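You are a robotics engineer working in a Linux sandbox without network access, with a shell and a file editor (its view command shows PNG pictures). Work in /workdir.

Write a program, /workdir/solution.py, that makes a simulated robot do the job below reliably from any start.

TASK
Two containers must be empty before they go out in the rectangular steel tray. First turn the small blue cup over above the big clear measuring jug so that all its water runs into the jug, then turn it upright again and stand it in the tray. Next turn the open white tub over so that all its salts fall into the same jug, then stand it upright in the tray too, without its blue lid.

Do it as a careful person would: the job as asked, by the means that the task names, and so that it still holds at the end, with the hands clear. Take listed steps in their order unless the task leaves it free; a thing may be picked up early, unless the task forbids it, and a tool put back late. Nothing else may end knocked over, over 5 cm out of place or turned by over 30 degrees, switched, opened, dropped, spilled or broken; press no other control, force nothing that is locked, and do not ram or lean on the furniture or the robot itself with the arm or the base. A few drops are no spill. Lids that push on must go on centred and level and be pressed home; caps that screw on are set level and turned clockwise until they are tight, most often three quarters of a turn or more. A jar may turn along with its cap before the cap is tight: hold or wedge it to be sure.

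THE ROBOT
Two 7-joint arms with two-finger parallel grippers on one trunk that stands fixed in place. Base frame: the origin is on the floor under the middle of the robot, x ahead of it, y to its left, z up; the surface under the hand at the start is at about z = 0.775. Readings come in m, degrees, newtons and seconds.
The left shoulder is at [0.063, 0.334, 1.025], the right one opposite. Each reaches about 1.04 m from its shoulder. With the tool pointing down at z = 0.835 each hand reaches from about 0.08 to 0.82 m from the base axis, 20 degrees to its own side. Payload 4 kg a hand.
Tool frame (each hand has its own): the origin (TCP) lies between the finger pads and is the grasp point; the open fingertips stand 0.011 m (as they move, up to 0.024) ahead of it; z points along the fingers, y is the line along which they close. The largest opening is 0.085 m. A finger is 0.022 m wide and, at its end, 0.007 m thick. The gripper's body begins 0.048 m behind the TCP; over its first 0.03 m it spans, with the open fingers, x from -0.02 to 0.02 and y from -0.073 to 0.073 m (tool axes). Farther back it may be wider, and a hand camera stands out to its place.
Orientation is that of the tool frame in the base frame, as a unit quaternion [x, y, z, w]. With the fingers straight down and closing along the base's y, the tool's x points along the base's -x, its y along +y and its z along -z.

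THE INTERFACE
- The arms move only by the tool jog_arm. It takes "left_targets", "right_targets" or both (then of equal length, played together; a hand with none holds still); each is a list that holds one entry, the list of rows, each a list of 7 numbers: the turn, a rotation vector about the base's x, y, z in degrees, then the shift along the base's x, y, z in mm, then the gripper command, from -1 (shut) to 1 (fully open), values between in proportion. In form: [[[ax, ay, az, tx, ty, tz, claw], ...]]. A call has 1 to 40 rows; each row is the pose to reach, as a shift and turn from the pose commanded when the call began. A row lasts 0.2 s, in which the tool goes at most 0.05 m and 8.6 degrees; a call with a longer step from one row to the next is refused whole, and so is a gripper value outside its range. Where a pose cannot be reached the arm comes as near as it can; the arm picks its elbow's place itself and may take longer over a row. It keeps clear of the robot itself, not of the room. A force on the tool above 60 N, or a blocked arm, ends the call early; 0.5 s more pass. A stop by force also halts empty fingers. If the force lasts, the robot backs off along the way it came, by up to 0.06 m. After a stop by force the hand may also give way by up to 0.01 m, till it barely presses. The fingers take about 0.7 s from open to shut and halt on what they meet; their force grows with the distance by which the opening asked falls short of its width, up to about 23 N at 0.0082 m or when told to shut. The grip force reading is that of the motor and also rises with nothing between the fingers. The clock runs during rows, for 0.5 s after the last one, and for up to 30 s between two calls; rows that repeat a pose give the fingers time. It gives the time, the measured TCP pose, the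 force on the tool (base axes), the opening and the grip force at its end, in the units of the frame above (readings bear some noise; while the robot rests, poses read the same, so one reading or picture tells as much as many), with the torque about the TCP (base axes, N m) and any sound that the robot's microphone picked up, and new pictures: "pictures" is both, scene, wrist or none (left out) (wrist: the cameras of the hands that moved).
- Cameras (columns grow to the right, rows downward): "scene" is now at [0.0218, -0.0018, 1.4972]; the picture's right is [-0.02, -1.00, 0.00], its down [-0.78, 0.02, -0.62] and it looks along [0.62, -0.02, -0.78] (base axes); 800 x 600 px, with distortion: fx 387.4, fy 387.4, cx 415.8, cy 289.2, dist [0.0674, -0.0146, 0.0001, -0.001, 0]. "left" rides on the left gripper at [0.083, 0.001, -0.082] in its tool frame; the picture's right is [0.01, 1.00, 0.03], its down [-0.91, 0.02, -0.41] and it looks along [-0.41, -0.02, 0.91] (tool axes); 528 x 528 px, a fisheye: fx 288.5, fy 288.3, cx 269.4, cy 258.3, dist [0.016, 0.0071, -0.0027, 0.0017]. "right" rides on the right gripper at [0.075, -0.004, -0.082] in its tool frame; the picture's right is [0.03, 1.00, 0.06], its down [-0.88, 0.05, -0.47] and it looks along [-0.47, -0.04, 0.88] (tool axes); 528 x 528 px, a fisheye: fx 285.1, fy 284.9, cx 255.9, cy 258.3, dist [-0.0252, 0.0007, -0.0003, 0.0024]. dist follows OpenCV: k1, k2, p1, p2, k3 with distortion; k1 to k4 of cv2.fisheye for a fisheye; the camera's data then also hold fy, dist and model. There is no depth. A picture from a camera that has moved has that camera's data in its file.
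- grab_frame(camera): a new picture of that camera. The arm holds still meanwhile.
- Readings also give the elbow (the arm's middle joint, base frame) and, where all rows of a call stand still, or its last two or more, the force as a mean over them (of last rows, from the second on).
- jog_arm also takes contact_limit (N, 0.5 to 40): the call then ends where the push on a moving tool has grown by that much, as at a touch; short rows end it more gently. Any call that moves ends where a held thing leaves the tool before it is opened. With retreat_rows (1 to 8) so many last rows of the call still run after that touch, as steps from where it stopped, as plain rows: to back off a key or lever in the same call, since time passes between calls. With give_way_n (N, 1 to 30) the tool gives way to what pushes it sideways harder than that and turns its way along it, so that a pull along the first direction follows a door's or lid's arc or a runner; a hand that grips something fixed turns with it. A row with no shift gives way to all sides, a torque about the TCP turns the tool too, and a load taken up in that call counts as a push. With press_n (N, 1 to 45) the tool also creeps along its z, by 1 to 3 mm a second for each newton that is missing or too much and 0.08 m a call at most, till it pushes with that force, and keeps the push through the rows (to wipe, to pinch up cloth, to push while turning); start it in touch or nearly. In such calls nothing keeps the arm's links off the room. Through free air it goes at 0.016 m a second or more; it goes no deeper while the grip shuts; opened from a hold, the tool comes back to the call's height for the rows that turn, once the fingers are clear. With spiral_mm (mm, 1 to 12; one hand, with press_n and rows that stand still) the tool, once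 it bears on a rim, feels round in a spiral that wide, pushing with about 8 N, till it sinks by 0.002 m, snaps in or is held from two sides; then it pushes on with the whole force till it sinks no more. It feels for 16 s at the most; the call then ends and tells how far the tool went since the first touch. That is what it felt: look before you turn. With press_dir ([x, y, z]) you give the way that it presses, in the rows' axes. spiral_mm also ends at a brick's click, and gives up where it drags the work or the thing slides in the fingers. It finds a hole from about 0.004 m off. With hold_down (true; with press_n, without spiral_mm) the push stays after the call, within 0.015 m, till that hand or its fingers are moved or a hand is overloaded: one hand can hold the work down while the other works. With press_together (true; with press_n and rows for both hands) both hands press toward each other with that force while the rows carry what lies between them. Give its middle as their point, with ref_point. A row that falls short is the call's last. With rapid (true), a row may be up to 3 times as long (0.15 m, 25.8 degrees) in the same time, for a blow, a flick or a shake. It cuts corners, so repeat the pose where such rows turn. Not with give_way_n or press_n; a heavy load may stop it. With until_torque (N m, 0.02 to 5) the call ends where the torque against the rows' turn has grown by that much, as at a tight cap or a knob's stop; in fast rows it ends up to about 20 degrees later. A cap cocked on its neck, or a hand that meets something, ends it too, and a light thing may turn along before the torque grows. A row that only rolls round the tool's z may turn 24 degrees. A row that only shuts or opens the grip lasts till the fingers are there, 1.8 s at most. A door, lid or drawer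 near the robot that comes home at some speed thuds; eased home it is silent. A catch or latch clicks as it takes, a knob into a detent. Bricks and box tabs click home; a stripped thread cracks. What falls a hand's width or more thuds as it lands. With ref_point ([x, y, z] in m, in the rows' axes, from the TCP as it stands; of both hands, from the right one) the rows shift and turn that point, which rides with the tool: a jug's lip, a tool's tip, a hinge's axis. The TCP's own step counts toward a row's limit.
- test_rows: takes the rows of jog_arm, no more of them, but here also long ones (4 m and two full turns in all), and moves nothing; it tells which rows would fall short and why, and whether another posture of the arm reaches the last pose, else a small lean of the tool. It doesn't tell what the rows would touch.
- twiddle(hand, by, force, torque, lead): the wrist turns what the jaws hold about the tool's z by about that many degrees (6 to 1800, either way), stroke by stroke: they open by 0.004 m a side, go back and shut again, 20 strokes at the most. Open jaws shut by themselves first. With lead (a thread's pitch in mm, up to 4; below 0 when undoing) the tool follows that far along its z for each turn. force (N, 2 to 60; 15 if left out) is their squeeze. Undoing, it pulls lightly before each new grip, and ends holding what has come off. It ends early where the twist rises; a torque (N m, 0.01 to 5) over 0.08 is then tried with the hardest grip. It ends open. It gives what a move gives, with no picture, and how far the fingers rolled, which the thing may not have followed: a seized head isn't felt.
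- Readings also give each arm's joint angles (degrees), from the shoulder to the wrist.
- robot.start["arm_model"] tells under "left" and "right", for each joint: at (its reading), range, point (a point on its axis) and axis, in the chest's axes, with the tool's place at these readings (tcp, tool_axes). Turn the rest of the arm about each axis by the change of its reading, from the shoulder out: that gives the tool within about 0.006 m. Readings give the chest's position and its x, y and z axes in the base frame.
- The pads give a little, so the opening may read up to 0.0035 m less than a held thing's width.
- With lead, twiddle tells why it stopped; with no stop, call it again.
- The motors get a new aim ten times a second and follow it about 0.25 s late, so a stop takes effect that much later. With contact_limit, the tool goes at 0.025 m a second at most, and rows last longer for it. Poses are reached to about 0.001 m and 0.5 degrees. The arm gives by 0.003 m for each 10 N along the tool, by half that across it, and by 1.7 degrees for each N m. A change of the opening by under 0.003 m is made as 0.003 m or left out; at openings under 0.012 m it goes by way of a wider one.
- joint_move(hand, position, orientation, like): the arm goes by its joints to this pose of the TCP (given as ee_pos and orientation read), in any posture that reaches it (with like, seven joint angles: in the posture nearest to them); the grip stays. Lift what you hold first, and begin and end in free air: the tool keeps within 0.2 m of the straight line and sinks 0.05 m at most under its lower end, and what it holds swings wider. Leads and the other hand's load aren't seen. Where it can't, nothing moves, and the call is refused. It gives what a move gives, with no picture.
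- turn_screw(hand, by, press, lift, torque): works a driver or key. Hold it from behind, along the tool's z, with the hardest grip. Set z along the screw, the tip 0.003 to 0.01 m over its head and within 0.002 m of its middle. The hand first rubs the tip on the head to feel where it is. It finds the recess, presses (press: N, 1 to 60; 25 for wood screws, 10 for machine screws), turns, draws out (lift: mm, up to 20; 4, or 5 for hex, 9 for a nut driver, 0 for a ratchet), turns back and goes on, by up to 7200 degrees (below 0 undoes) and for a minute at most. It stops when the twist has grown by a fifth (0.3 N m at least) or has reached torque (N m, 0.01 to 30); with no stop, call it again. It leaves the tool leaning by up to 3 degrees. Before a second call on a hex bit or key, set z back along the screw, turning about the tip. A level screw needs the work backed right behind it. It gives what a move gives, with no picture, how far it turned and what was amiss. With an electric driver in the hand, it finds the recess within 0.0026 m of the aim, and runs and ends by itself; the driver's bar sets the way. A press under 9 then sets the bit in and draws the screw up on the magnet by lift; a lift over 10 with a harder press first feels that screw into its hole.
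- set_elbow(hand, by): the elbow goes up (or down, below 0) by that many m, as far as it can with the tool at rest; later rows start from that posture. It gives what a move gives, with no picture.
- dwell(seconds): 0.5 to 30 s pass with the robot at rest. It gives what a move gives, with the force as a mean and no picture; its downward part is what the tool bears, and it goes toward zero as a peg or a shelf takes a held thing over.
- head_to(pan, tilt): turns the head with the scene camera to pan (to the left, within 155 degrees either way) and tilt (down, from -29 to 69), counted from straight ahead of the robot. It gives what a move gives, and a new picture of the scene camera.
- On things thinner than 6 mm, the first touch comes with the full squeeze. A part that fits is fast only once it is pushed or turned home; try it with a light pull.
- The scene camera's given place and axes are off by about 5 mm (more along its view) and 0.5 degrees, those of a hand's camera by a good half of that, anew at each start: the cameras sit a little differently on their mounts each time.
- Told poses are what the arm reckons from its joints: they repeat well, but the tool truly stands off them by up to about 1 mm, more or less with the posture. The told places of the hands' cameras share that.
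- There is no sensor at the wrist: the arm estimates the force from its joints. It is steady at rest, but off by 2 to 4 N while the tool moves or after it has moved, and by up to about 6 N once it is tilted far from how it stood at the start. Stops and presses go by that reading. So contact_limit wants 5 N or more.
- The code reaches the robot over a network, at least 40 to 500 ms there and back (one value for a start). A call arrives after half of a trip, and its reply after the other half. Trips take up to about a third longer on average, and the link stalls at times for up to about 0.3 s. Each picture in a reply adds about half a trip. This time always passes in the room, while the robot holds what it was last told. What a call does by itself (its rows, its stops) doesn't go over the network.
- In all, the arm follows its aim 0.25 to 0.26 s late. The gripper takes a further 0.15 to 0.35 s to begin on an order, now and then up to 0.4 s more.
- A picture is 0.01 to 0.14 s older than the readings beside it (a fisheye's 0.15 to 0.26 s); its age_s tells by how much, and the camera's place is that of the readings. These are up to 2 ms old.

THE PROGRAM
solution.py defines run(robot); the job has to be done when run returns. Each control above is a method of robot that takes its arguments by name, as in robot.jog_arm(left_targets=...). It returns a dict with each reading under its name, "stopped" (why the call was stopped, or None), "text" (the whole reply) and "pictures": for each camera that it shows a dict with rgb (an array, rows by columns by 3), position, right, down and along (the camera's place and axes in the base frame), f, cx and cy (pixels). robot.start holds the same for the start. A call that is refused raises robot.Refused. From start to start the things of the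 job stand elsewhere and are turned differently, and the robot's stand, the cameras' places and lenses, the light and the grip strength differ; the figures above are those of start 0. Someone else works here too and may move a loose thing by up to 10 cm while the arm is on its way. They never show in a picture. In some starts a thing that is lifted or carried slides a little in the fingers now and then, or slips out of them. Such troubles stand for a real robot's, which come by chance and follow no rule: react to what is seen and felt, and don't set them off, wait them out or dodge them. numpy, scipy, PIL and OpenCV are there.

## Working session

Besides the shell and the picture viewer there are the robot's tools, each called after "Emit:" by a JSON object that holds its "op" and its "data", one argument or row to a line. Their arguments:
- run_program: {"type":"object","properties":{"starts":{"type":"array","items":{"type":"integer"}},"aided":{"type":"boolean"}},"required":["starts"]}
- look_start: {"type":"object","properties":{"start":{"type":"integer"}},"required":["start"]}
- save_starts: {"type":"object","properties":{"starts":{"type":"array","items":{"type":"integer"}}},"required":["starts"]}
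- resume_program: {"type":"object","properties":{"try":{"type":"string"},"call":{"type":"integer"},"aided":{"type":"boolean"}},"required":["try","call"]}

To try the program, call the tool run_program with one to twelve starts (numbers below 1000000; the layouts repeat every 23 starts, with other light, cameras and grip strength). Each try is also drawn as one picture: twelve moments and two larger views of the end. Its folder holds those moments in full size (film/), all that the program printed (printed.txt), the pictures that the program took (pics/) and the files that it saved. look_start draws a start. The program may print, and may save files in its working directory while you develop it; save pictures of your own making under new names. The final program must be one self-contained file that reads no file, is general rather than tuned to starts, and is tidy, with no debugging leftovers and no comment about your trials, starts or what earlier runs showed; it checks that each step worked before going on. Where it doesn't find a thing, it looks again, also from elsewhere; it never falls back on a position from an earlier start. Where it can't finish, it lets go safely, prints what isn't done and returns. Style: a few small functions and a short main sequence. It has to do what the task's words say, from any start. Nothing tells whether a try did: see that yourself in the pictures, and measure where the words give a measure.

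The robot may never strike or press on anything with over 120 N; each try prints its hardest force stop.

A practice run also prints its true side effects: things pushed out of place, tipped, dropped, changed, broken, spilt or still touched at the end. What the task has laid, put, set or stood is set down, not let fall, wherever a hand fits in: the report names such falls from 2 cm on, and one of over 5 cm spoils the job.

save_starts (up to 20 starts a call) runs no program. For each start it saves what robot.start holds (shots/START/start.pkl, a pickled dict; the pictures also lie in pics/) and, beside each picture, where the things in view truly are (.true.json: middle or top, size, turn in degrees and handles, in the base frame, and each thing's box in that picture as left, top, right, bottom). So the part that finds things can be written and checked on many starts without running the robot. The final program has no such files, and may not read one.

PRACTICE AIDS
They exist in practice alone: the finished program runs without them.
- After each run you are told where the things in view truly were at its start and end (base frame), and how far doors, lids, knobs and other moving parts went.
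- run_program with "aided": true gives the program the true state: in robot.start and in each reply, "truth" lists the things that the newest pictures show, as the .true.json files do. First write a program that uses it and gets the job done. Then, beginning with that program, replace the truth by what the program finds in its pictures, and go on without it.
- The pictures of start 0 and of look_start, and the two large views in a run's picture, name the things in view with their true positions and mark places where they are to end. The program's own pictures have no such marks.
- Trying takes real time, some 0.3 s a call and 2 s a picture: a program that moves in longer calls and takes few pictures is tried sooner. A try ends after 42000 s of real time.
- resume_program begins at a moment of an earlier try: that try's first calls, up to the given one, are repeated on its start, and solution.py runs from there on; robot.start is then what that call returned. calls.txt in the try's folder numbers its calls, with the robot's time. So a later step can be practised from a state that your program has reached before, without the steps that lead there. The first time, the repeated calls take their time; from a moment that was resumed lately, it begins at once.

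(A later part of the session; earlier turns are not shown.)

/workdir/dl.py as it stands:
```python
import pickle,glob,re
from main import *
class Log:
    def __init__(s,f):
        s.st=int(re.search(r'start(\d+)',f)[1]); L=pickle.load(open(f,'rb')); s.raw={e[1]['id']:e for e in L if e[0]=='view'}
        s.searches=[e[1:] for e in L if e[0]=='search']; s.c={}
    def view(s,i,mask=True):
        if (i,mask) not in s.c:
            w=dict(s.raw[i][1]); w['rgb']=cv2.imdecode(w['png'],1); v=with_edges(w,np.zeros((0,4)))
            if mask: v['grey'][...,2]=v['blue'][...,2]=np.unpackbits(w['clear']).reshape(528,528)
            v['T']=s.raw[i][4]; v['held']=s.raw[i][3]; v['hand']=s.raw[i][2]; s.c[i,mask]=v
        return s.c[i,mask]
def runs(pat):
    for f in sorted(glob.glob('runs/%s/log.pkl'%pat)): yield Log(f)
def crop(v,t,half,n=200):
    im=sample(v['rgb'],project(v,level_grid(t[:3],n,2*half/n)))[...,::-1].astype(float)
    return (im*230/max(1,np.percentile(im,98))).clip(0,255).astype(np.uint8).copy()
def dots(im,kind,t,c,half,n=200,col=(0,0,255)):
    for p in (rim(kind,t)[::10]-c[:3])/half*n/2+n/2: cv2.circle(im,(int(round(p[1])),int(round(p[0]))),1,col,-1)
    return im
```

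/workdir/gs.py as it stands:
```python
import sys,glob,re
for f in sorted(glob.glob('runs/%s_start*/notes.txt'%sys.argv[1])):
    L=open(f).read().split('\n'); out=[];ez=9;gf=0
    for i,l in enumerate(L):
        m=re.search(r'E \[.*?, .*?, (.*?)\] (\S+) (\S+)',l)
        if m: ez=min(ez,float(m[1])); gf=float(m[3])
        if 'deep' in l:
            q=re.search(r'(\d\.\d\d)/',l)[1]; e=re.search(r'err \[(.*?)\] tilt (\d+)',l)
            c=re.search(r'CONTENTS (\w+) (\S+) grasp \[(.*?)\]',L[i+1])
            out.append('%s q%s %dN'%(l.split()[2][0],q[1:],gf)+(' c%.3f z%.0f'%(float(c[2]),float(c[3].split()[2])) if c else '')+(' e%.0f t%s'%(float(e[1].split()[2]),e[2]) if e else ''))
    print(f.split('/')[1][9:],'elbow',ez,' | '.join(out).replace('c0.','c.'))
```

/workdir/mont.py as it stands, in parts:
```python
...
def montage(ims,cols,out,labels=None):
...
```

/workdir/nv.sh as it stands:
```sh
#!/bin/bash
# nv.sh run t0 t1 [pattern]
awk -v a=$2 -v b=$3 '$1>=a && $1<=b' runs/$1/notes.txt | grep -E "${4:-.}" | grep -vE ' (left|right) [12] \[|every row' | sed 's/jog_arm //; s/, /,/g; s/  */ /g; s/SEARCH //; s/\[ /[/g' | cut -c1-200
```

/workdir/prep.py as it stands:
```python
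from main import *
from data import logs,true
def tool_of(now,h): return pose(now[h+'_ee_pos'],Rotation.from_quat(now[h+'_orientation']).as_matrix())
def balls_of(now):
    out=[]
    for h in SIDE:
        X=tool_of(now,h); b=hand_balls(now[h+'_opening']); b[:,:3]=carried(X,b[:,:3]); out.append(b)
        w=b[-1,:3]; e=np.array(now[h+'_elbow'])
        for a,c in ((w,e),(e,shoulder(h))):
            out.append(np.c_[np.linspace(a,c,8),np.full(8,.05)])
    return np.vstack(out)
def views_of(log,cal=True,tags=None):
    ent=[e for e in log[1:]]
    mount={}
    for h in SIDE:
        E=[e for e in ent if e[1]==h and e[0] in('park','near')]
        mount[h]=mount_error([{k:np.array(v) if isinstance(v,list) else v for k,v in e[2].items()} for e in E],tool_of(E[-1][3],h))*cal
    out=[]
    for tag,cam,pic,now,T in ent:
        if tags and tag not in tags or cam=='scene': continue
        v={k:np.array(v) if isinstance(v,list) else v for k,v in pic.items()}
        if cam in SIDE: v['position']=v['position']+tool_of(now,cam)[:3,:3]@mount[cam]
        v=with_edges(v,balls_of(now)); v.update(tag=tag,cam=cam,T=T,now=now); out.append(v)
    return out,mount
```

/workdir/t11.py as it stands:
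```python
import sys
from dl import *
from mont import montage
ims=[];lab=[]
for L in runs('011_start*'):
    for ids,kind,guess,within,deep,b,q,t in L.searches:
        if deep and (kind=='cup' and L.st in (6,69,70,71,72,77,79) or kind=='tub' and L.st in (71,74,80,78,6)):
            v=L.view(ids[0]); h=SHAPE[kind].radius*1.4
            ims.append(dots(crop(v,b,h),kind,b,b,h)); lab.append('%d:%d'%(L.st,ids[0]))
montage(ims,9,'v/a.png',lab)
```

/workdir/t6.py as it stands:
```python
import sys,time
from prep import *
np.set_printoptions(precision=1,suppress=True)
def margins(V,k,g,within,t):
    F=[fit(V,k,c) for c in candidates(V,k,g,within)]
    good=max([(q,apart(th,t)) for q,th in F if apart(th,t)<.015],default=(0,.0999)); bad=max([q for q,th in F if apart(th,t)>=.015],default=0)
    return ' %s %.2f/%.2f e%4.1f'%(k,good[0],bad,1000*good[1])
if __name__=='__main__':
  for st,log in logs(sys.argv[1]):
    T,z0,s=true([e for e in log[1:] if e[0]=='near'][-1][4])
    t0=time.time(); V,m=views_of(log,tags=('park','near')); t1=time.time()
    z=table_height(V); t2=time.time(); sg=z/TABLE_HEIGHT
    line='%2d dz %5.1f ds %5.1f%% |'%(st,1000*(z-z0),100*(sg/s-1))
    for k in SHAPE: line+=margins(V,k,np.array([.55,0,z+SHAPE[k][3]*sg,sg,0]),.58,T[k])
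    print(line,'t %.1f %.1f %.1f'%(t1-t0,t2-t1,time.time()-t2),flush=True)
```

```bash
cd /workdir && ./nv.sh 011_start69 0 400 | cut -c1-170
```

```text
 5.6 #1 joint_move right 0 [0.4203,-0.3298,1.2797] [33,-12,43,81,-18,85,49] E [-0.01,-0.38,1.44] 0.0851 0.0 [-0.6,0.5,-2.4] 
 11.2 #2 joint_move left 0 [0.4199,0.3301,1.28] [33,-12,44,81,-18,85,50] E [-0.01,0.38,1.44] 0.0851 0.0 [-0.8,0.6,-1.1] 
 15.3 #5 right 12 [0.5802,-0.1299,1.1004] [40,20,31,77,-16,66,16] E [0.18,-0.24,1.42] 0.0851 0.0 [0.6,-0.3,0.2] 
 17.7 #7 right 8 [0.62,-0.3201,1.0994] [22,21,37,76,-21,67,24] E [0.21,-0.27,1.41] 0.0851 0.0 [-0.5,-0.4,0.1] 
 21.0 #9 right 13 [0.34,-0.1404,1.1006] [48,-4,15,101,0,72,12] E [0.05,-0.36,1.44] 0.0851 0.1 [2.7,-0.4,1.1] 
 23.3 #11 right 8 [0.3292,-0.3397,1.0992] [39,-17,33,109,6,75,17] E [-0.03,-0.41,1.43] 0.0851 0.0 [0.1,1.5,1.5] 
 26.4 #13 joint_move right 0 [0.42,-0.3301,1.2801] [33,-12,43,81,-17,85,49] E [-0.01,-0.39,1.44] 0.0851 0.0 [0.2,0.1,-1.8] 
 30.4 #16 left 12 [0.5799,0.1298,1.0994] [41,20,31,77,-15,65,15] E [0.18,0.24,1.42] 0.0851 0.1 [-1.0,1.8,0.6] 
 32.8 #18 left 8 [0.6202,0.3205,1.1] [21,21,34,76,-20,67,24] E [0.21,0.28,1.42] 0.0851 0.1 [-2.1,0.4,0.0] 
 36.1 #20 left 13 [0.3399,0.1395,1.101] [48,-4,15,101,0,73,11] E [0.05,0.36,1.44] 0.0851 0.1 [-1.1,0.0,-1.9] 
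 38.4 #22 left 8 [0.3295,0.3408,1.0994] [39,-17,33,109,6,75,17] E [-0.03,0.41,1.43] 0.0851 0.1 [-0.8,-1.0,0.0] 
 41.4 #24 joint_move left 0 [0.4203,0.3297,1.2802] [34,-12,44,80,-18,85,49] E [-0.01,0.38,1.44] 0.0851 0.1 [-1.0,0.3,-2.0] 
 41.4 cup [0,1,2,3,4,5,6,7,8,9] 0.55/0.19 [0.42 -0.153 0.821 1.001 0. ] moved [-130.4 -152.7 0. ] err [-1.4 1.3 1.1] tilt 0
 41.4 tub [0,1,2,3,4,5,6,7,8,9] 0.28/0.18 [0.359 -0.385 0.836 1.001 0. ] moved [-191. -385.2 0. ] err [-1. 0.8 1.6] tilt 0
 41.4 jug [0,1,2,3,4,5,6,7,8,9] 0.21/0.08 [0.657 -0.133 0.929 1.001 0. ] moved [107.1 -132.9 0. ] err [-1.5 1.1 1.2] tilt 0
 41.4 tray [0,1,2,3,4,5,6,7,8,9] 0.30/0.19 [0.338 0.366 0.818 1.001 17.494] moved [-212. 366.1 0. ] err [-0. 1.1 39.1] tilt 0
 41.4 OPTIONS right cup cup [('0.26',90),('0.29',96),('0.31',84)]
 41.4 OPTIONS right cup tray [('-0.14',78),('-0.14',72),('-0.13',84)]
 41.4 OPTIONS right cup jug [('-0.01',48),('-0.01',48),('0.02',54)]
 41.4 OPTIONS left cup cup [('-0.11',-66),('-0.11',-72),('-0.11',-60)]
 41.4 OPTIONS left cup tray [('0.52',-66),('0.53',-72),('0.57',-60)]
 41.4 OPTIONS left cup jug [('0.01',-48),('0.02',-54),('0.02',-42)]
 41.4 OPTIONS left cup cup [('-0.11',-66),('-0.11',-72),('-0.11',-60)]
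 55.4 #26 left 22 [0.4067,-0.125,0.9731] [38,20,-8,116,-86,11,102] E [0.18,0.24,1.42] 0.0851 0.1 [-1.6,-0.7,0.5] 
 56.3 cup [10] 0.85/0.00 [0.421 -0.153 0.821 1.001 0. ] moved [1.7 -0.5 0. ] err [0.4 0.8 1.1] tilt 0
 58.4 #29 left 5 [0.417,-0.1438,0.868] [56,35,15,118,-128,28,141] E [0.2,0.13,1.36] 0.0851 0.1 [-1.8,1.1,0.9] 
 58.4 cup [11] 0.88/0.00 [0.421 -0.154 0.821 1.001 0. ] moved [-0.3 -0.7 0. ] err [0.1 0.1 1.1] tilt 0
 59.7 cup [12] 0.86/0.00 [0.421 -0.154 0.821 1.001 0. ] moved [-0. -0. 0.] err [0. 0.1 1.1] tilt 0
 65.6 #34 left 19 [0.4173,-0.1441,0.8138] [59,44,19,119,-136,36,148] E [0.22,0.08,1.33] 0.0851 0.0 [-1.3,1.1,0.6] 
 69.0 cup deep [13] 0.39/0.00 [0.422 -0.154 0.818 1.001 0. ] moved [0.3 -1. -3.9] err [-0.3 -0.2 -1.9] tilt 0
 69.0 CONTENTS cup 0.0432 grasp [11. -0.1 4.1]
 69.0 OPTIONS left cup jug [('0.01',-48),('0.01',-48),('0.02',-54)]
 74.6 #39 left 16 [0.5558,-0.0214,1.0194] [45,20,23,106,-66,24,76] E [0.17,0.23,1.42] 0.0435 18.8 [-0.5,1.7,-0.6] 
 75.5 jug [14] 0.27/0.10 [0.657 -0.132 0.929 1.001 0. ] moved [0.1 1.2 0. ] err [-1.4 2.3 1.2] tilt 0
 77.0 #42 left 3 [0.5839,-0.0489,0.9889] [45,27,22,102,-72,24,80] E [0.2,0.2,1.4] 0.0435 19.0 [-1.0,2.2,-1.7] 
 77.0 jug [15] 0.19/0.14 [0.658 -0.132 0.929 1.001 0. ] moved [0.5 -0.8 0. ] err [-0.9 1.5 1.2] tilt 0
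 78.3 jug [16] 0.17/0.13 [0.657 -0.133 0.929 1.001 0. ] moved [-0.3 -0.3 0. ] err [-1.2 1.3 1.2] tilt 0
 79.6 cup deep [17] 0.34/0.08 [0.59 -0.058 0.995 1.001 0. ] moved [0.2 -0.1 -0.1] err [-0.2 0. -1.8] tilt 0
 79.6 CONTENTS cup 0.0497 grasp [11.2 -0.1 3.9]
 82.4 #48 left 5 [0.6189,-0.1143,0.9858] [54,37,34,83,-57,36,50] E [0.21,0.12,1.35] 0.0435 18.9 [-2.4,1.6,-0.3] 
 90.4 #49 left 36 [0.6467,-0.1184,1.0713] [52,57,33,106,-175,91,-17] E [0.28,0.05,1.24] 0.0432 18.0 [-0.6,2.5,-2.5] 
 93.0 #50 dwell left 0 [0.6465,-0.1187,1.0712] [52,57,33,106,-175,91,-17] E [0.28,0.05,1.24] 0.0432 18.1 [-0.7,2.5,-2.5] 
 102.0 #51 left 40 [0.5827,-0.051,0.9909] [29,26,-1,101,-54,14,66] E [0.23,0.24,1.4] 0.0419 14.2 [-0.5,0.1,-0.2] 
 103.0 cup deep [18] 0.42/0.00 [0.593 -0.063 0.998 1.001 0. ] moved [3. -3.8 3.9] err [0.3 -0.3 -2.2] tilt 1
 103.0 CONTENTS cup 0.0231 grasp [16. -0.4 7.8]
 103.0 OPTIONS left cup tray [('0.51',-66),('0.52',-72),('0.56',-60)]
 109.4 #55 left 24 [0.3445,0.4796,0.9545] [-44,26,22,111,-40,82,153] E [0.19,0.47,1.4] 0.0419 14.3 [1.1,-0.4,1.6] 
 110.3 tray [19] 0.31/0.16 [0.338 0.367 0.818 1.001 17.44 ] moved [-0.5 0.6 0. ] err [-0.5 1.7 39.1] tilt 0
 112.7 #58 left 4 [0.3602,0.4423,0.8833] [-43,33,18,119,-47,70,161] E [0.23,0.49,1.38] 0.0419 14.0 [-0.9,0.6,0.7] 
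 112.7 tray [20] 0.24/0.15 [0.337 0.367 0.818 1.001 17.323] moved [-0.6 0. 0. ] err [-1.1 1.7 39.1] tilt 0
 114.8 tray [21] 0.24/0.16 [0.337 0.366 0.818 1.001 17.518] moved [0.1 -0.3 0. ] err [-1. 1.4 39.1] tilt 0
 117.1 #62 left 3 [0.38,0.3958,0.8745] [-36,32,16,123,-53,65,160] E [0.24,0.47,1.38] 0.0419 14.1 [-0.8,1.1,-2.2] 
 118.1 cup deep [22] 0.39/0.00 [0.386 0.381 0.883 1.001 0. ] moved [0.3 0.1 0.8] err [0.4 0.5 -1. ] tilt 1
 118.1 CONTENTS cup 0.0256 grasp [16. -0.1 8.7]
 125.1 #66 left 22 [0.3796,0.3966,0.8131] [-39,42,13,125,-59,59,170] E [0.27,0.52,1.33] 0.0419 14.0 [-1.7,0.1,0.5] stopped in row 22 (left hand): the force on the tool ch
 128.3 #68 left 6 [0.3803,0.397,0.8736] [-37,32,15,123,-52,64,159] E [0.24,0.48,1.38] 0.0579 0.1 [-1.4,0.3,-0.7] 
 131.6 #70 left 6 [0.3434,0.4791,0.954] [-46,26,20,111,-40,82,152] E [0.19,0.47,1.4] 0.0851 0.0 [0.5,-1.1,-1.1] 
 131.6 cup [23] 0.72/0.10 [0.386 0.383 0.822 1.001 0. ] moved [-0. 1.1 0. ] err [0. 1. -1.2] tilt 0
 131.6 OPTIONS right tub tub [('1.79',48),('11.79',42),('11.88',54)]
 131.6 OPTIONS right tub tray [('-0.15',78),('-0.14',72),('-0.13',66)]
 131.6 OPTIONS right tub jug [('-0.01',48),('-0.01',48),('0.02',42)]
 131.6 OPTIONS left tub tub [('-0.15',-78),('-0.14',-72),('-0.14',-84)]
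 131.6 OPTIONS left tub tray [('1.16',-72),('1.22',-78),('1.24',-66)]
 131.6 OPTIONS left tub jug [('0.03',-48),('0.03',-54),('0.03',-42)]
 131.6 OPTIONS left tub tub [('-0.15',-78),('-0.14',-72),('-0.14',-84)]
 140.4 #73 left 35 [0.355,-0.3637,0.9819] [63,39,1,79,-35,20,44] E [0.18,0.1,1.35] 0.0851 0.1 [-0.7,0.9,-0.5] 
 141.4 tub [24] 0.38/0.00 [0.361 -0.385 0.836 1.001 0. ] moved [2.3 0.2 0. ] err [1.3 1. 1.6] tilt 0
 143.3 #76 left 5 [0.3606,-0.3825,0.876] [57,50,-9,80,-36,7,51] E [0.24,0.06,1.29] 0.0851 0.1 [-1.8,0.4,-1.2] 
 143.3 tub [25] 0.60/0.15 [0.361 -0.385 0.836 1.001 0. ] moved [-0.1 -0.4 0. ] err [1.2 0.5 1.6] tilt 0
 144.6 tub [26] 0.61/0.17 [0.361 -0.386 0.836 1.001 0. ] moved [0. -0.1 0. ] err [1.2 0.4 1.6] tilt 0
 150.2 #81 left 19 [0.3612,-0.3842,0.8204] [53,56,-16,81,-34,0,54] E [0.27,0.05,1.26] 0.0851 0.1 [-0.4,1.9,-0.5] 
 152.8 tub deep [27] 0.27/0.00 [0.361 -0.385 0.836 1.001 0. ] moved [-0.1 1.3 1.6] err [0.2 1.1 2.3] tilt 0
 152.8 CONTENTS tub 0.1375 grasp [0.7 0.1 15.6]
 152.8 OPTIONS left tub jug [('0.03',-48),('0.03',-54),('0.04',-42)]
 159.4 #86 left 23 [0.5629,-0.028,1.0237] [28,20,0,104,-49,18,62] E [0.19,0.26,1.42] 0.0733 36.2 [-0.5,1.1,0.0] 
 160.4 jug [28] 0.19/0.09 [0.658 -0.132 0.929 1.001 0. ] moved [0.8 0.4 0. ] err [-0.4 1.7 1.2] tilt 0
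 161.9 #89 left 3 [0.591,-0.0581,0.9932] [29,27,-1,99,-50,15,61] E [0.23,0.24,1.4] 0.0733 36.1 [-0.7,3.7,-1.3] 
 161.9 jug [29] 0.12/0.10 [0.694 -0.257 0.929 1.001 0. ] moved [36.2 -124.7 0. ] err [35.7 -123. 1.2] tilt 0
 163.4 #91 left 3 [0.5905,-0.0573,1.0489] [36,23,8,94,-41,24,50] E [0.2,0.24,1.41] 0.0733 36.1 [-1.5,0.5,-1.8] 
 165.1 #93 left 5 [0.5201,-0.0831,1.1061] [51,14,17,95,-27,28,30] E [0.13,0.25,1.43] 0.0733 36.2 [-0.2,1.1,-1.2] 
 167.0 #95 left 6 [0.6239,0.0108,1.1049] [30,20,13,87,-42,38,55] E [0.19,0.26,1.42] 0.0733 36.1 [-0.9,-1.6,0.0] 
 168.7 #97 left 5 [0.5902,-0.0581,1.0501] [38,23,11,94,-42,25,51] E [0.19,0.23,1.41] 0.0733 35.8 [-1.2,1.9,-0.9] 
 168.7 jug [31,32,33] 0.13/0.04 [0.658 -0.132 0.929 1.001 0. ] moved [-0.5 -0.2 0. ] err [-0.9 1.6 1.2] tilt 0
 170.5 #99 left 3 [0.5911,-0.0568,0.9929] [30,27,0,99,-51,15,63] E [0.23,0.24,1.4] 0.0733 35.6 [-1.8,1.1,-1.1] 
 170.5 jug [34] 0.12/0.10 [0.695 -0.257 0.929 1.001 0. ] moved [37. -124.5 0. ] err [36.1 -123. 1.2] tilt 0
 172.1 #101 left 3 [0.5896,-0.0583,1.0493] [37,23,10,94,-42,24,51] E [0.19,0.23,1.41] 0.0733 35.6 [-2.1,1.8,-1.2] 
 173.8 #103 left 5 [0.5197,-0.0836,1.106] [54,14,20,96,-29,28,33] E [0.13,0.24,1.43] 0.0733 35.6 [-2.4,1.2,-1.4] 
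 175.7 #105 left 6 [0.6233,0.0105,1.1056] [31,20,15,88,-43,38,55] E [0.19,0.26,1.42] 0.0723 35.9 [-1.8,0.3,-1.4] 
 177.3 #107 left 5 [0.5893,-0.0572,1.0487] [40,23,13,94,-46,26,54] E [0.19,0.23,1.41] 0.0723 35.9 [-0.5,2.3,-1.3] 
 177.3 jug [36,37,38] 0.15/0.05 [0.658 -0.132 0.929 1.001 0. ] moved [0.6 0.1 0. ] err [-0.3 1.6 1.2] tilt 0
 179.1 tub deep [39] 0.28/0.08 [0.59 -0.057 1.064 1.001 0. ] moved [-0.3 0.6 -0.5] err [-0.2 1.2 1.9] tilt 0
 179.1 CONTENTS tub 0.1403 grasp [0. 0.3 15.1]
 181.8 #111 left 6 [0.6116,-0.1173,0.9892] [47,35,20,83,-42,29,40] E [0.23,0.15,1.37] 0.0723 36.1 [-1.1,2.9,-1.7] 
 189.9 #112 left 36 [0.653,-0.1177,1.0719] [50,57,30,105,-174,91,-15] E [0.29,0.06,1.25] 0.0723 35.3 [-1.7,1.2,0.2] 
 192.5 #113 dwell left 0 [0.6531,-0.1183,1.0718] [50,57,30,105,-173,90,-15] E [0.29,0.06,1.25] 0.0723 35.7 [-1.6,1.6,0.3] 
 201.6 #114 left 40 [0.5903,-0.0583,0.9933] [30,27,0,99,-51,16,62] E [0.23,0.24,1.4] 0.072 35.5 [-1.0,1.1,0.1] 
 202.7 tub deep [40] 0.25/0.00 [0.591 -0.059 1.007 1.001 0. ] moved [0.1 -0.8 -1.2] err [-0.1 -0. -3. ] tilt 2
 202.7 CONTENTS tub 0.0261 grasp [0.8 -0.2 13.9]
 202.7 OPTIONS left tub tray [('1.17',-72),('1.20',-78),('1.25',-66)]
 209.1 #118 left 24 [0.2756,0.4418,0.9664] [-46,20,24,119,-32,84,160] E [0.16,0.45,1.42] 0.072 36.3 [-1.1,1.5,-1.6] 
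 210.1 tray [41] 0.23/0.12 [0.337 0.367 0.818 1.001 17.044] moved [-0.1 0.3 0. ] err [-1.1 1.7 39.1] tilt 0
 212.5 #121 left 4 [0.2878,0.4043,0.8962] [-45,27,20,128,-40,69,167] E [0.19,0.47,1.4] 0.072 36.2 [-2.3,0.9,-0.4] 
 212.5 tray [42] 0.22/0.12 [0.337 0.367 0.818 1.001 17.194] moved [-0.2 0.3 0. ] err [-1.3 2. 39.1] tilt 0
 214.6 tray [43] 0.23/0.12 [0.336 0.366 0.818 1.001 17.127] moved [-0.4 -0.9 0. ] err [-1.7 1.1 39.1] tilt 0
 216.9 #125 left 3 [0.3026,0.3569,0.887] [-40,26,17,134,-46,63,167] E [0.2,0.46,1.4] 0.072 36.0 [-0.9,1.0,-0.6] 
 217.9 tub deep [44] 0.26/0.09 [0.303 0.356 0.901 1.001 0. ] moved [0.2 -0.3 -0.3] err [-0.1 0.9 -3.3] tilt 3
 217.9 CONTENTS tub 0.0296 grasp [1.1 -0.1 13.7]
 225.0 #129 left 22 [0.3032,0.3564,0.8241] [-64,39,-15,135,-43,41,164] E [0.17,0.57,1.35] 0.072 35.9 [1.1,1.0,1.0] stopped in row 22 (left hand): the force on the tool ch
 228.1 #131 left 6 [0.3026,0.3573,0.887] [-66,27,-17,133,-37,53,153] E [0.13,0.51,1.4] 0.0851 0.1 [-1.2,0.7,-0.7] 
 230.7 #133 left 5 [0.2742,0.4422,0.9658] [-74,20,-12,118,-26,77,149] E [0.09,0.47,1.42] 0.0851 0.0 [-0.5,-1.0,-1.6] 
 230.7 cup [45] 0.65/0.12 [0.385 0.383 0.822 1.001 0. ] moved [0. -0. 0.] err [-0.6 0.6 -1.2] tilt 0
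 232.1 tub [46] 0.25/0.14 [0.303 0.355 0.838 1.001 0. ] moved [-0.4 -0.1 0. ] err [-0.9 0.3 0.8] tilt 0
 234.2 #137 left 6 [0.2754,0.4418,1.1002] [-75,8,-11,103,-28,100,138] E [0.07,0.39,1.44] 0.0851 0.0 [-1.0,-0.3,-1.7] 
 239.8 #138 joint_move left 0 [0.4199,0.3295,1.2801] [33,-12,43,81,-18,85,49] E [-0.01,0.38,1.44] 0.0851 0.0 [-1.9,0.2,-2.2] 
```

View /workdir/runs/011_start69/film.png

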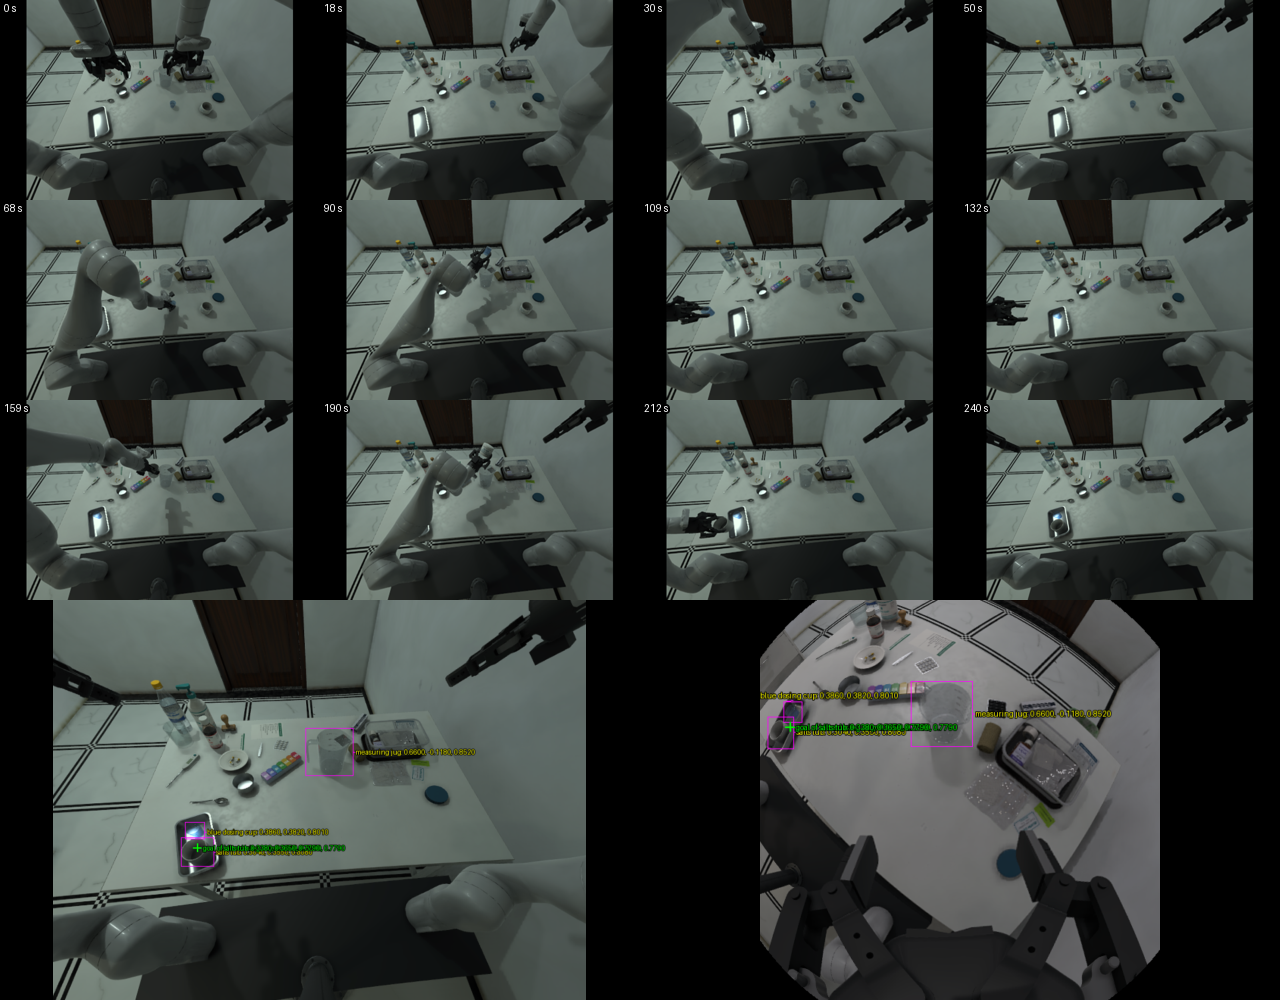

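```bash
cd /workdir && python3 t11.py && cat mont.py && python3 gs.py 011
```

```text
import cv2,numpy as np,sys
def montage(ims,cols,out,labels=None):
    h=max(i.shape[0] for i in ims); w=max(i.shape[1] for i in ims)
    rows=(len(ims)+cols-1)//cols
    M=np.zeros((rows*h,cols*w,3),np.uint8)
    for k,i in enumerate(ims):
        if i.ndim==2: i=cv2.cvtColor(i,cv2.COLOR_GRAY2BGR)
        i=i.copy()
        if labels is not None: cv2.putText(i,str(labels[k]),(4,16),cv2.FONT_HERSHEY_SIMPLEX,0.5,(0,255,255),1)
        M[k//cols*h:k//cols*h+i.shape[0],k%cols*w:k%cols*w+i.shape[1]]=i
    cv2.imwrite(out,M)
6 elbow 1.01 c q.29 20N c.051 z5 e-1 t0 | c q.32 21N c.058 z5 e-1 t1 | c q.35 12N c.025 z5 e-10 t6 | c q.35 12N c.031 z8 e-8 t6 | t q.30 42N c.168 z16 e3 t0 | t q.30 42N c.141 z17 e4 t0 | t q.32 43N c.025 z16 e4 t0 | t q.21 42N c.030 z15 e2 t0
69 elbow 1.24 c q.39 19N c.043 z4 e-2 t0 | c q.34 18N c.050 z4 e-2 t0 | c q.42 14N c.023 z8 e-2 t1 | c q.39 14N c.026 z9 e-1 t1 | t q.27 35N c.138 z16 e2 t0 | t q.28 35N c.140 z15 e2 t0 | t q.25 35N c.026 z14 e-3 t2 | t q.26 35N c.030 z14 e-3 t3
7 elbow 0.86 c q.39 11N c.040 z6 e-2 t0 | c q.35 12N c.054 z6 e-1 t0
70 elbow 0.86 c q.36 11N c.026 z6 e-2 t0 | c q.32 11N c.036 z6 e-1 t0 | c q.32 11N c.026 z6 e-2 t0 | c q.33 11N c.028 z6 e-2 t0 | c q.34 11N c.031 z6 e-2 t0
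71 elbow 1.18 c q.35 21N c.040 z7 e-1 t0 | c q.31 20N c.056 z7 e-0 t0 | c q.30 19N c.018 z10 e-3 t6 | c q.29 20N c.033 z12 e-4 t8 | t q.26 38N c.145 z20 e8 t0 | t q.38 38N c.113 z-7 e5 t3 | t q.40 38N c.024 z-6 e7 t1 | t q.31 38N c.028 z-8 e6 t1
72 elbow 1.29 c q.25 20N e-2 t0
73 elbow 0.83 c q.43 13N c.033 z8 e0 t0 | c q.41 13N c.048 z8 e1 t1
74 elbow 1.17 c q.32 17N c.064 z8 e-1 t0 | c q.34 15N c.055 z8 e-2 t2 | c q.42 13N c.029 z10 e-5 t4 | c q.39 13N c.025 z10 e-4 t4 | t q.27 37N c.163 z18 e2 t0 | t q.25 38N c.209 z14 e-3 t3 | t q.25 38N c.035 z14 e-5 t5 | t q.26 37N c.029 z14 e-5 t5
77 elbow 1.19 c q.38 11N c.064 z10 e1 t0 | c q.34 11N c.083 z10 e0 t0 | c q.33 10N c.027 z10 e-0 t0 | c q.39 11N c.049 z10 e-1 t2 | t q.28 23N c.189 z19 e4 t0 | t q.34 23N c.160 z18 e4 t0 | t q.32 22N c.030 z19 e4 t0 | t q.23 22N c.027 z18 e4 t0
78 elbow 1.18 c q.34 19N c.052 z0 e-2 t0 | c q.39 19N c.080 z0 e-2 t0 | c q.40 18N c.020 z1 e-3 t2 | c q.40 17N c.034 z1 e-2 t2 | t q.30 34N c.149 z10 e2 t0 | t q.26 34N c.162 z10 e2 t1 | t q.26 33N c.032 z10 e1 t1 | t q.24 34N c.028 z13 e4 t1
79 elbow 1.17 c q.32 23N c.055 z10 e-0 t0 | c q.32 23N c.044 z11 e0 t0 | c q.31 23N c.020 z11 e1 t0 | c q.32 22N c.036 z11 e0 t0 | t q.27 43N c.150 z21 e4 t0 | t q.28 43N c.159 z22 e4 t1 | t q.28 44N c.025 z22 e4 t1 | t q.27 44N c.034 z21 e4 t1
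80 elbow 1.06 c q.36 25N c.056 z6 e-1 t0 | c q.36 25N c.049 z6 e-1 t0 | c q.34 24N c.021 z6 e-1 t1 | c q.33 25N c.024 z7 e0 t1 | t q.28 44N c.128 z2 e-11 t0 | t q.26 44N c.129 z2 e-10 t0 | t q.26 45N c.043 z-3 e-16 t0 | t q.22 44N c.017 z-7 e-20 t0
```

View /workdir/v/a.png

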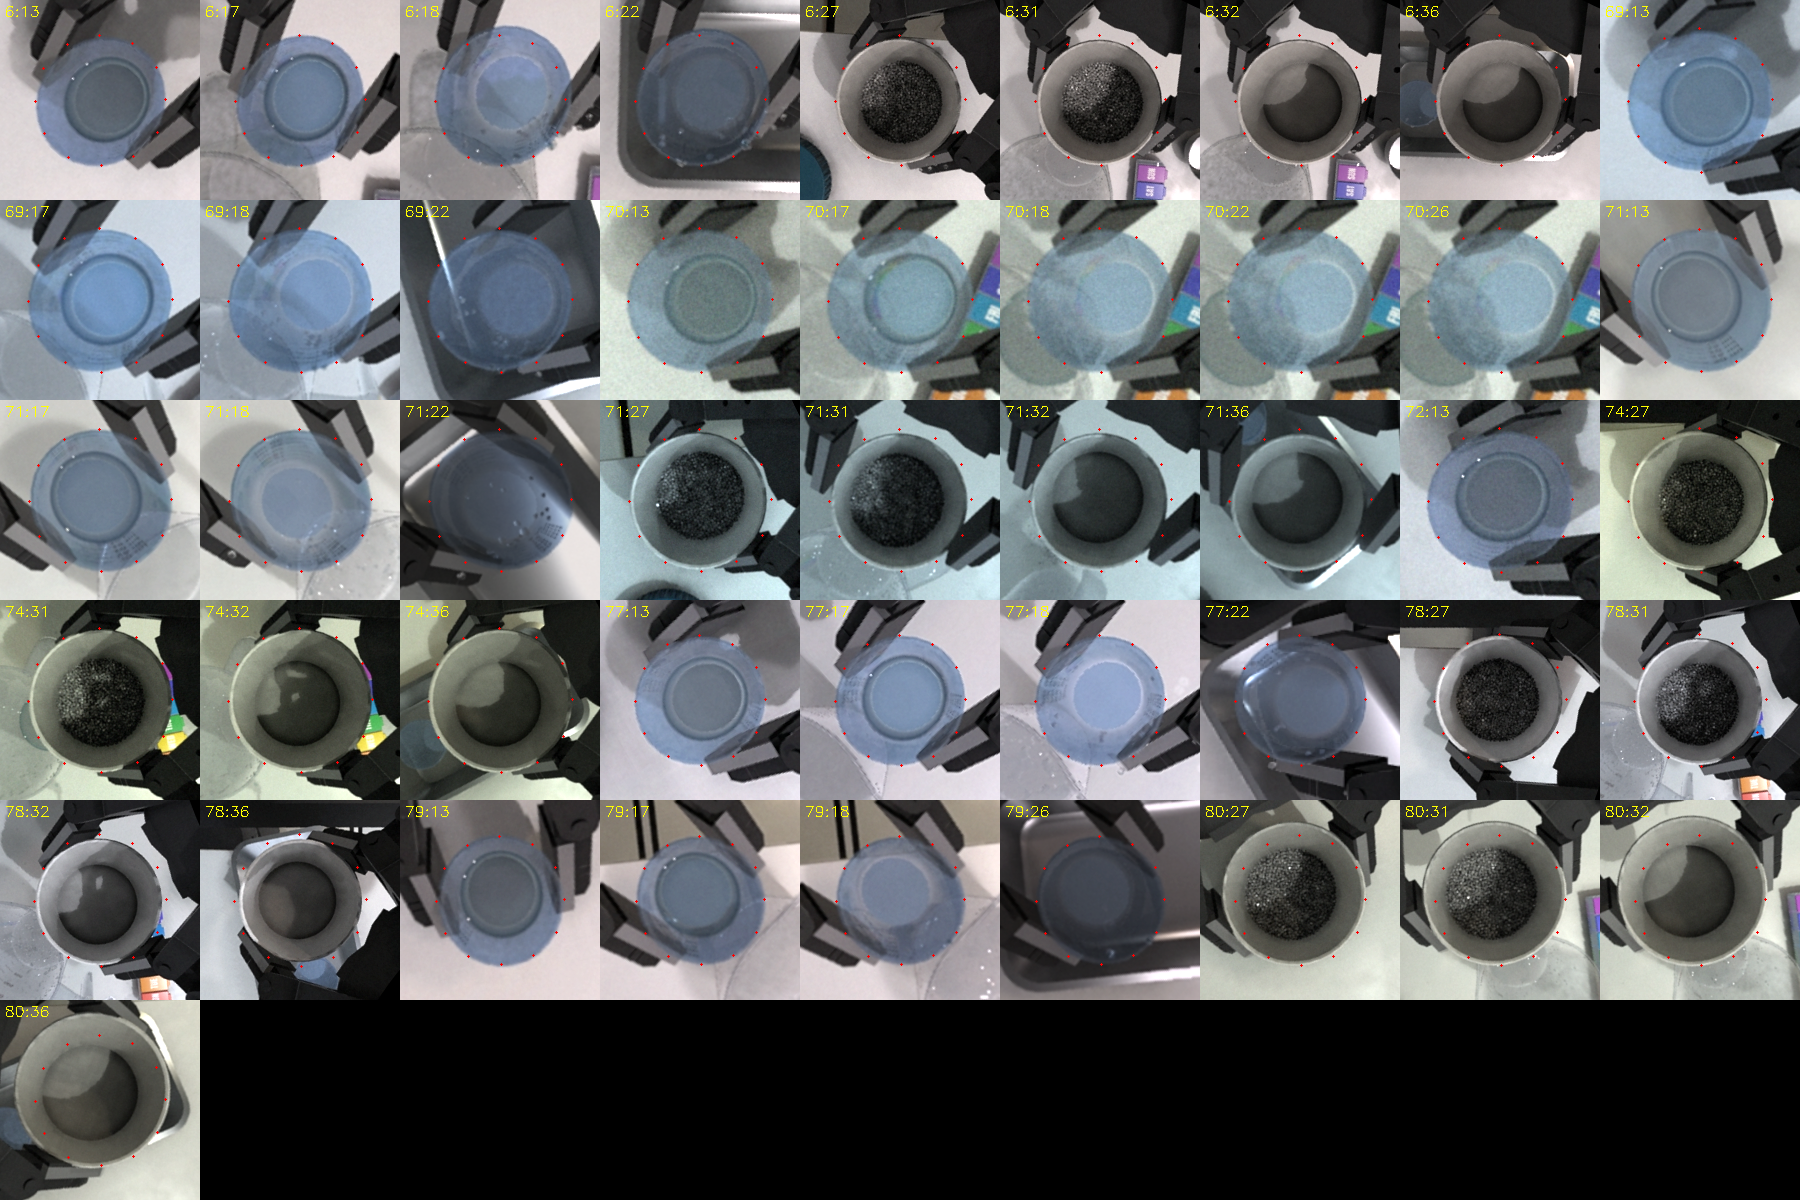

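```bash
cd /workdir && ./nv.sh 011_start78 60 175 '#|jug \[|CONT' | cut -c1-150; cat > t16.py <<'E'
import sys
from dl import *
from mont import montage
ims=[];lab=[]
for a in sys.argv[2:]:
    r,ids=a.split(':'); L=Log('runs/%s/log.pkl'%r)
    for i in ids.split(','):
        im=L.view(int(i))['rgb'][...,::-1].astype(float); im=(im*235/np.percentile(im,98)).clip(0,255).astype(np.uint8)
        ims.append(cv2.resize(im[20:380,84:444],None,fx=1.6,fy=1.6,interpolation=cv2.INTER_CUBIC)); lab.append(r[-2:]+':'+i)
montage(ims,int(sys.argv[1]),'v/a.png',lab)
E
python3 t16.py 3 011_start78:17,18,28,29,32 011_start6:28
```

```text
 61.8 #26 left 23 [0.3514,-0.1058,0.9074] [51,33,25,113,-80,56,132] E [0.21,0.15,1.38] 0.0853 0.1 [-0.9,-0.2,0.9] 
 65.2 #29 left 5 [0.3451,-0.1258,0.8023] [50,47,20,114,-96,54,149] E [0.26,0.1,1.31] 0.0853 0.1 [-0.8,0.4,1.4] 
 73.3 #34 left 19 [0.3456,-0.1272,0.7477] [49,55,18,113,-104,55,158] E [0.29,0.07,1.26] 0.0853 0.2 [-0.6,0.0,2.1] 
 77.1 CONTENTS cup 0.0519 grasp [10.5 0.1 0.2]
 77.1 OPTIONS left cup jug [('-0.04',-60),('-0.04',-60),('-0.02',-66)]
 83.5 #39 left 20 [0.5314,0.127,0.9455] [31,26,39,119,-84,55,125] E [0.23,0.24,1.4] 0.04 19.3 [-1.6,-0.2,1.2] 
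 86.6 #42 left 3 [0.5471,0.0948,0.9158] [32,32,36,117,-91,53,128] E [0.25,0.21,1.38] 0.04 18.8 [-1.0,0.8,1.7] 
 90.1 CONTENTS cup 0.0796 grasp [10.4 -0.1 0.1]
 93.0 #48 left 5 [0.5695,0.0236,0.912] [43,35,36,107,-84,45,105] E [0.24,0.17,1.37] 0.04 19.1 [0.1,1.0,0.7] 
 101.3 #49 left 37 [0.5951,0.0142,0.9971] [17,63,12,114,-135,113,2] E [0.42,0.22,1.21] 0.0396 18.4 [-0.4,0.1,2.3] 
 104.0 #50 dwell left 0 [0.595,0.014,0.9971] [17,63,12,114,-135,113,2] E [0.42,0.22,1.21] 0.0396 17.8 [-0.4,0.2,2.3] 
 113.0 #51 left 40 [0.5461,0.0945,0.9168] [-21,35,-40,115,-65,13,114] E [0.28,0.42,1.37] 0.0396 18.1 [-1.8,0.4,0.3] 
 115.0 CONTENTS cup 0.0198 grasp [11.7 -0.2 0.6]
 120.6 #56 left 17 [0.3367,0.4081,0.8916] [-62,36,-21,112,-21,66,145] E [0.17,0.55,1.37] 0.0396 17.9 [0.3,0.5,2.5] 
 124.6 #59 left 4 [0.335,0.3737,0.8211] [-60,44,-22,119,-23,51,149] E [0.2,0.59,1.32] 0.0396 17.9 [-1.0,1.4,1.8] 
 129.4 #63 left 3 [0.3328,0.3248,0.8124] [-56,45,-24,125,-28,42,149] E [0.22,0.58,1.32] 0.0396 17.9 [-1.5,1.4,2.3] 
 130.6 CONTENTS cup 0.0335 grasp [11.3 -0.3 1.3]
 138.1 #67 left 22 [0.3344,0.3238,0.7503] [-55,56,-24,124,-27,34,153] E [0.25,0.62,1.26] 0.0396 18.4 [-0.6,0.6,2.0] stopped in row 22 (left hand): the
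 141.6 #69 left 6 [0.3339,0.3241,0.8107] [-57,46,-26,125,-27,42,148] E [0.22,0.58,1.32] 0.0545 0.1 [-1.0,0.4,1.7] 
 145.1 #71 left 6 [0.3335,0.4148,0.8912] [-63,36,-22,112,-20,67,145] E [0.16,0.56,1.36] 0.0853 0.1 [-0.5,-0.2,1.7] 
 145.1 OPTIONS right tub jug [('-0.04',60),('-0.04',60),('-0.01',66)]
 145.1 OPTIONS left tub jug [('-0.04',-60),('-0.04',-60),('-0.02',-66)]
 151.9 #74 left 22 [0.2436,-0.1099,0.915] [9,35,-44,118,-48,23,112] E [0.3,0.3,1.37] 0.0853 0.0 [-0.7,0.5,2.6] 
 155.4 #77 left 5 [0.2328,-0.1294,0.8094] [10,58,-52,120,-47,0,122] E [0.41,0.27,1.25] 0.0853 0.1 [-0.2,-1.3,2.9] 
 163.4 #82 left 19 [0.2334,-0.1294,0.7549] [9,69,-53,119,-41,-5,124] E [0.45,0.27,1.18] 0.0853 0.0 [-0.6,-0.4,2.5] 
 166.1 CONTENTS tub 0.1489 grasp [-0.2 0.3 9.8]
 166.1 OPTIONS left tub jug [('-0.04',-60),('-0.04',-60),('-0.02',-54)]
 173.2 #88 left 22 [0.5322,0.1206,0.95] [-22,27,-33,117,-61,23,109] E [0.23,0.41,1.4] 0.0664 33.9 [-1.1,0.7,0.1] 
```

View /workdir/v/a.png

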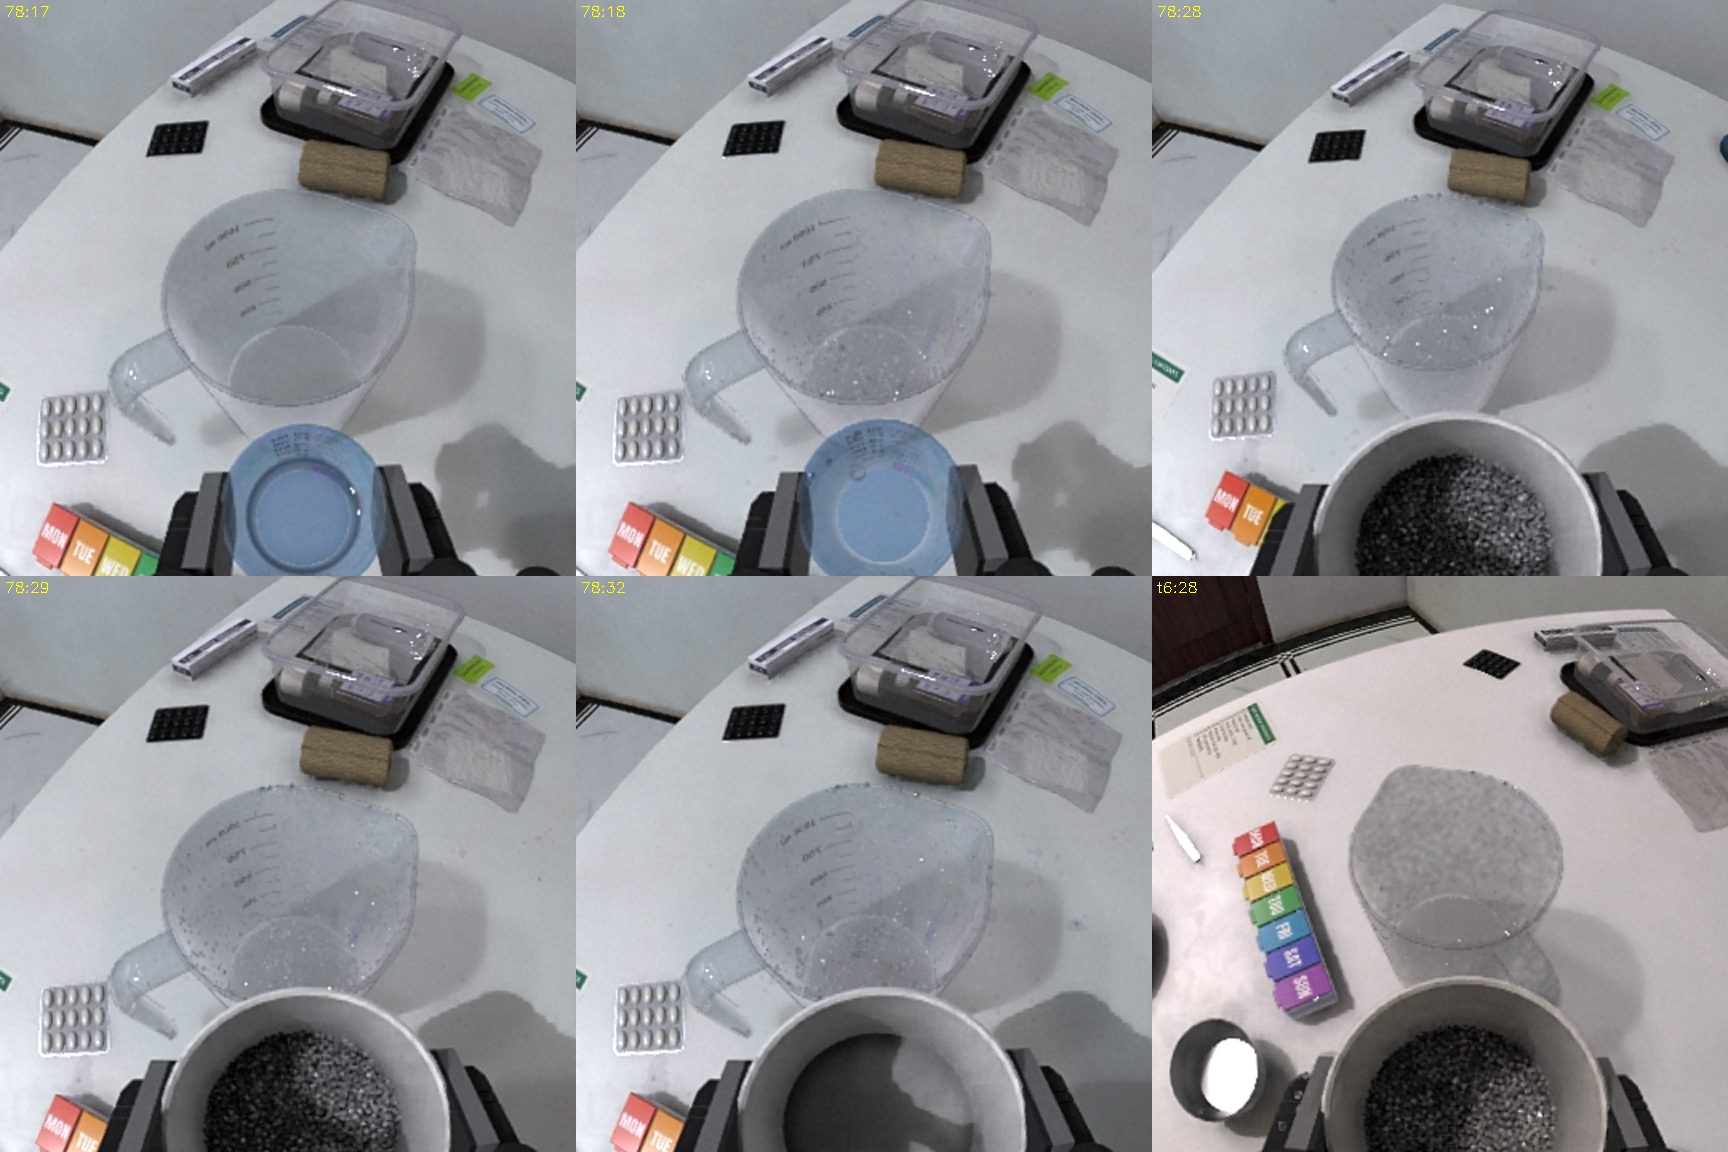

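```bash
cd /workdir && cat data.py t10.py | head -70; ls runs | tr '\n' ' '
```

```text
import pickle,glob,numpy as np,re
from base import turn
def logs(pat='runs/00[89]_start*/log.pkl'):
    fs=sorted(glob.glob(pat),key=lambda f:int(re.search(r'start(\d+)',f).group(1)))
    for f in fs: yield int(re.search(r'start(\d+)',f).group(1)),pickle.load(open(f,'rb'))
def true(T):
    "name -> x,y,rim z,scale,yaw"
    J=T['measuring jug']; s=(J['size'][0]+J['size'][2]+T['dressing tray']['size'][0])/(.183+.153+.182); z0=J['foot_top_z'][0]
    m=np.array(J['centre'])-0.016*s*turn([0,0,1],J['yaw'])[:,0]
    o={'jug':[m[0],m[1],J['foot_top_z'][1],s,J['yaw']]}
    for k,n in (('cup','blue dosing cup'),('tub','salts tub')): o[k]=[*T[n]['centre'][:2],T[n]['foot_top_z'][1],s,0]
    t=T['dressing tray']; o['tray']=[*t['top'][:2],z0+.042*s,s,t['yaw']]
    return {k:np.array(v) for k,v in o.items()},z0,s
import sys,time
from prep import *
from t6 import margins
for st,log in logs(sys.argv[1]):
    T,z0,s=true([e for e in log[1:] if e[0]=='near'][-1][4])
    A,m=views_of(log); V=[v for v in A if v['tag'] in('park','near')]
    z=table_height(V); sg=z/TABLE_HEIGHT
    line='%2d dz %4.1f|'%(st,1000*(z-z0)); k='tub'
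    for E in ([(.0025,0)],[(.002,0),(.003,0),(.003,.054)]):
        EDGES[k]=E
        line+=margins(V,k,np.array([.55,0,z+SHAPE[k][3]*sg,sg,0]),.58,T[k])
        for v in A:
            if 'tub' in v['tag']:
                t=true(v['T'])[0][k]; line+=margins([v],k,np.array([*t[:2],z+SHAPE[k][3]*sg,sg,0]),.13,t)
        line+=' |'
    print(line.replace(' tub',''),flush=True)
003_start0 004_start0 005_start0 006_start0 007_start0 008_start0 008_start1 008_start10 008_start11 008_start2 008_start3 008_start4 008_start5 008_start6 008_start7 008_start8 008_start9 009_start12 009_start13 009_start14 009_start15 009_start16 009_start17 009_start18 009_start19 009_start20 009_start21 009_start22 009_start57 010_start24 010_start26 010_start27 010_start28 010_start29 010_start30 010_start33 010_start34 010_start36 010_start37 010_start38 010_start42 011_start6 011_start69 011_start7 011_start70 011_start71 011_start72 011_start73 011_start74 011_start77 011_start78 011_start79 011_start80 
```

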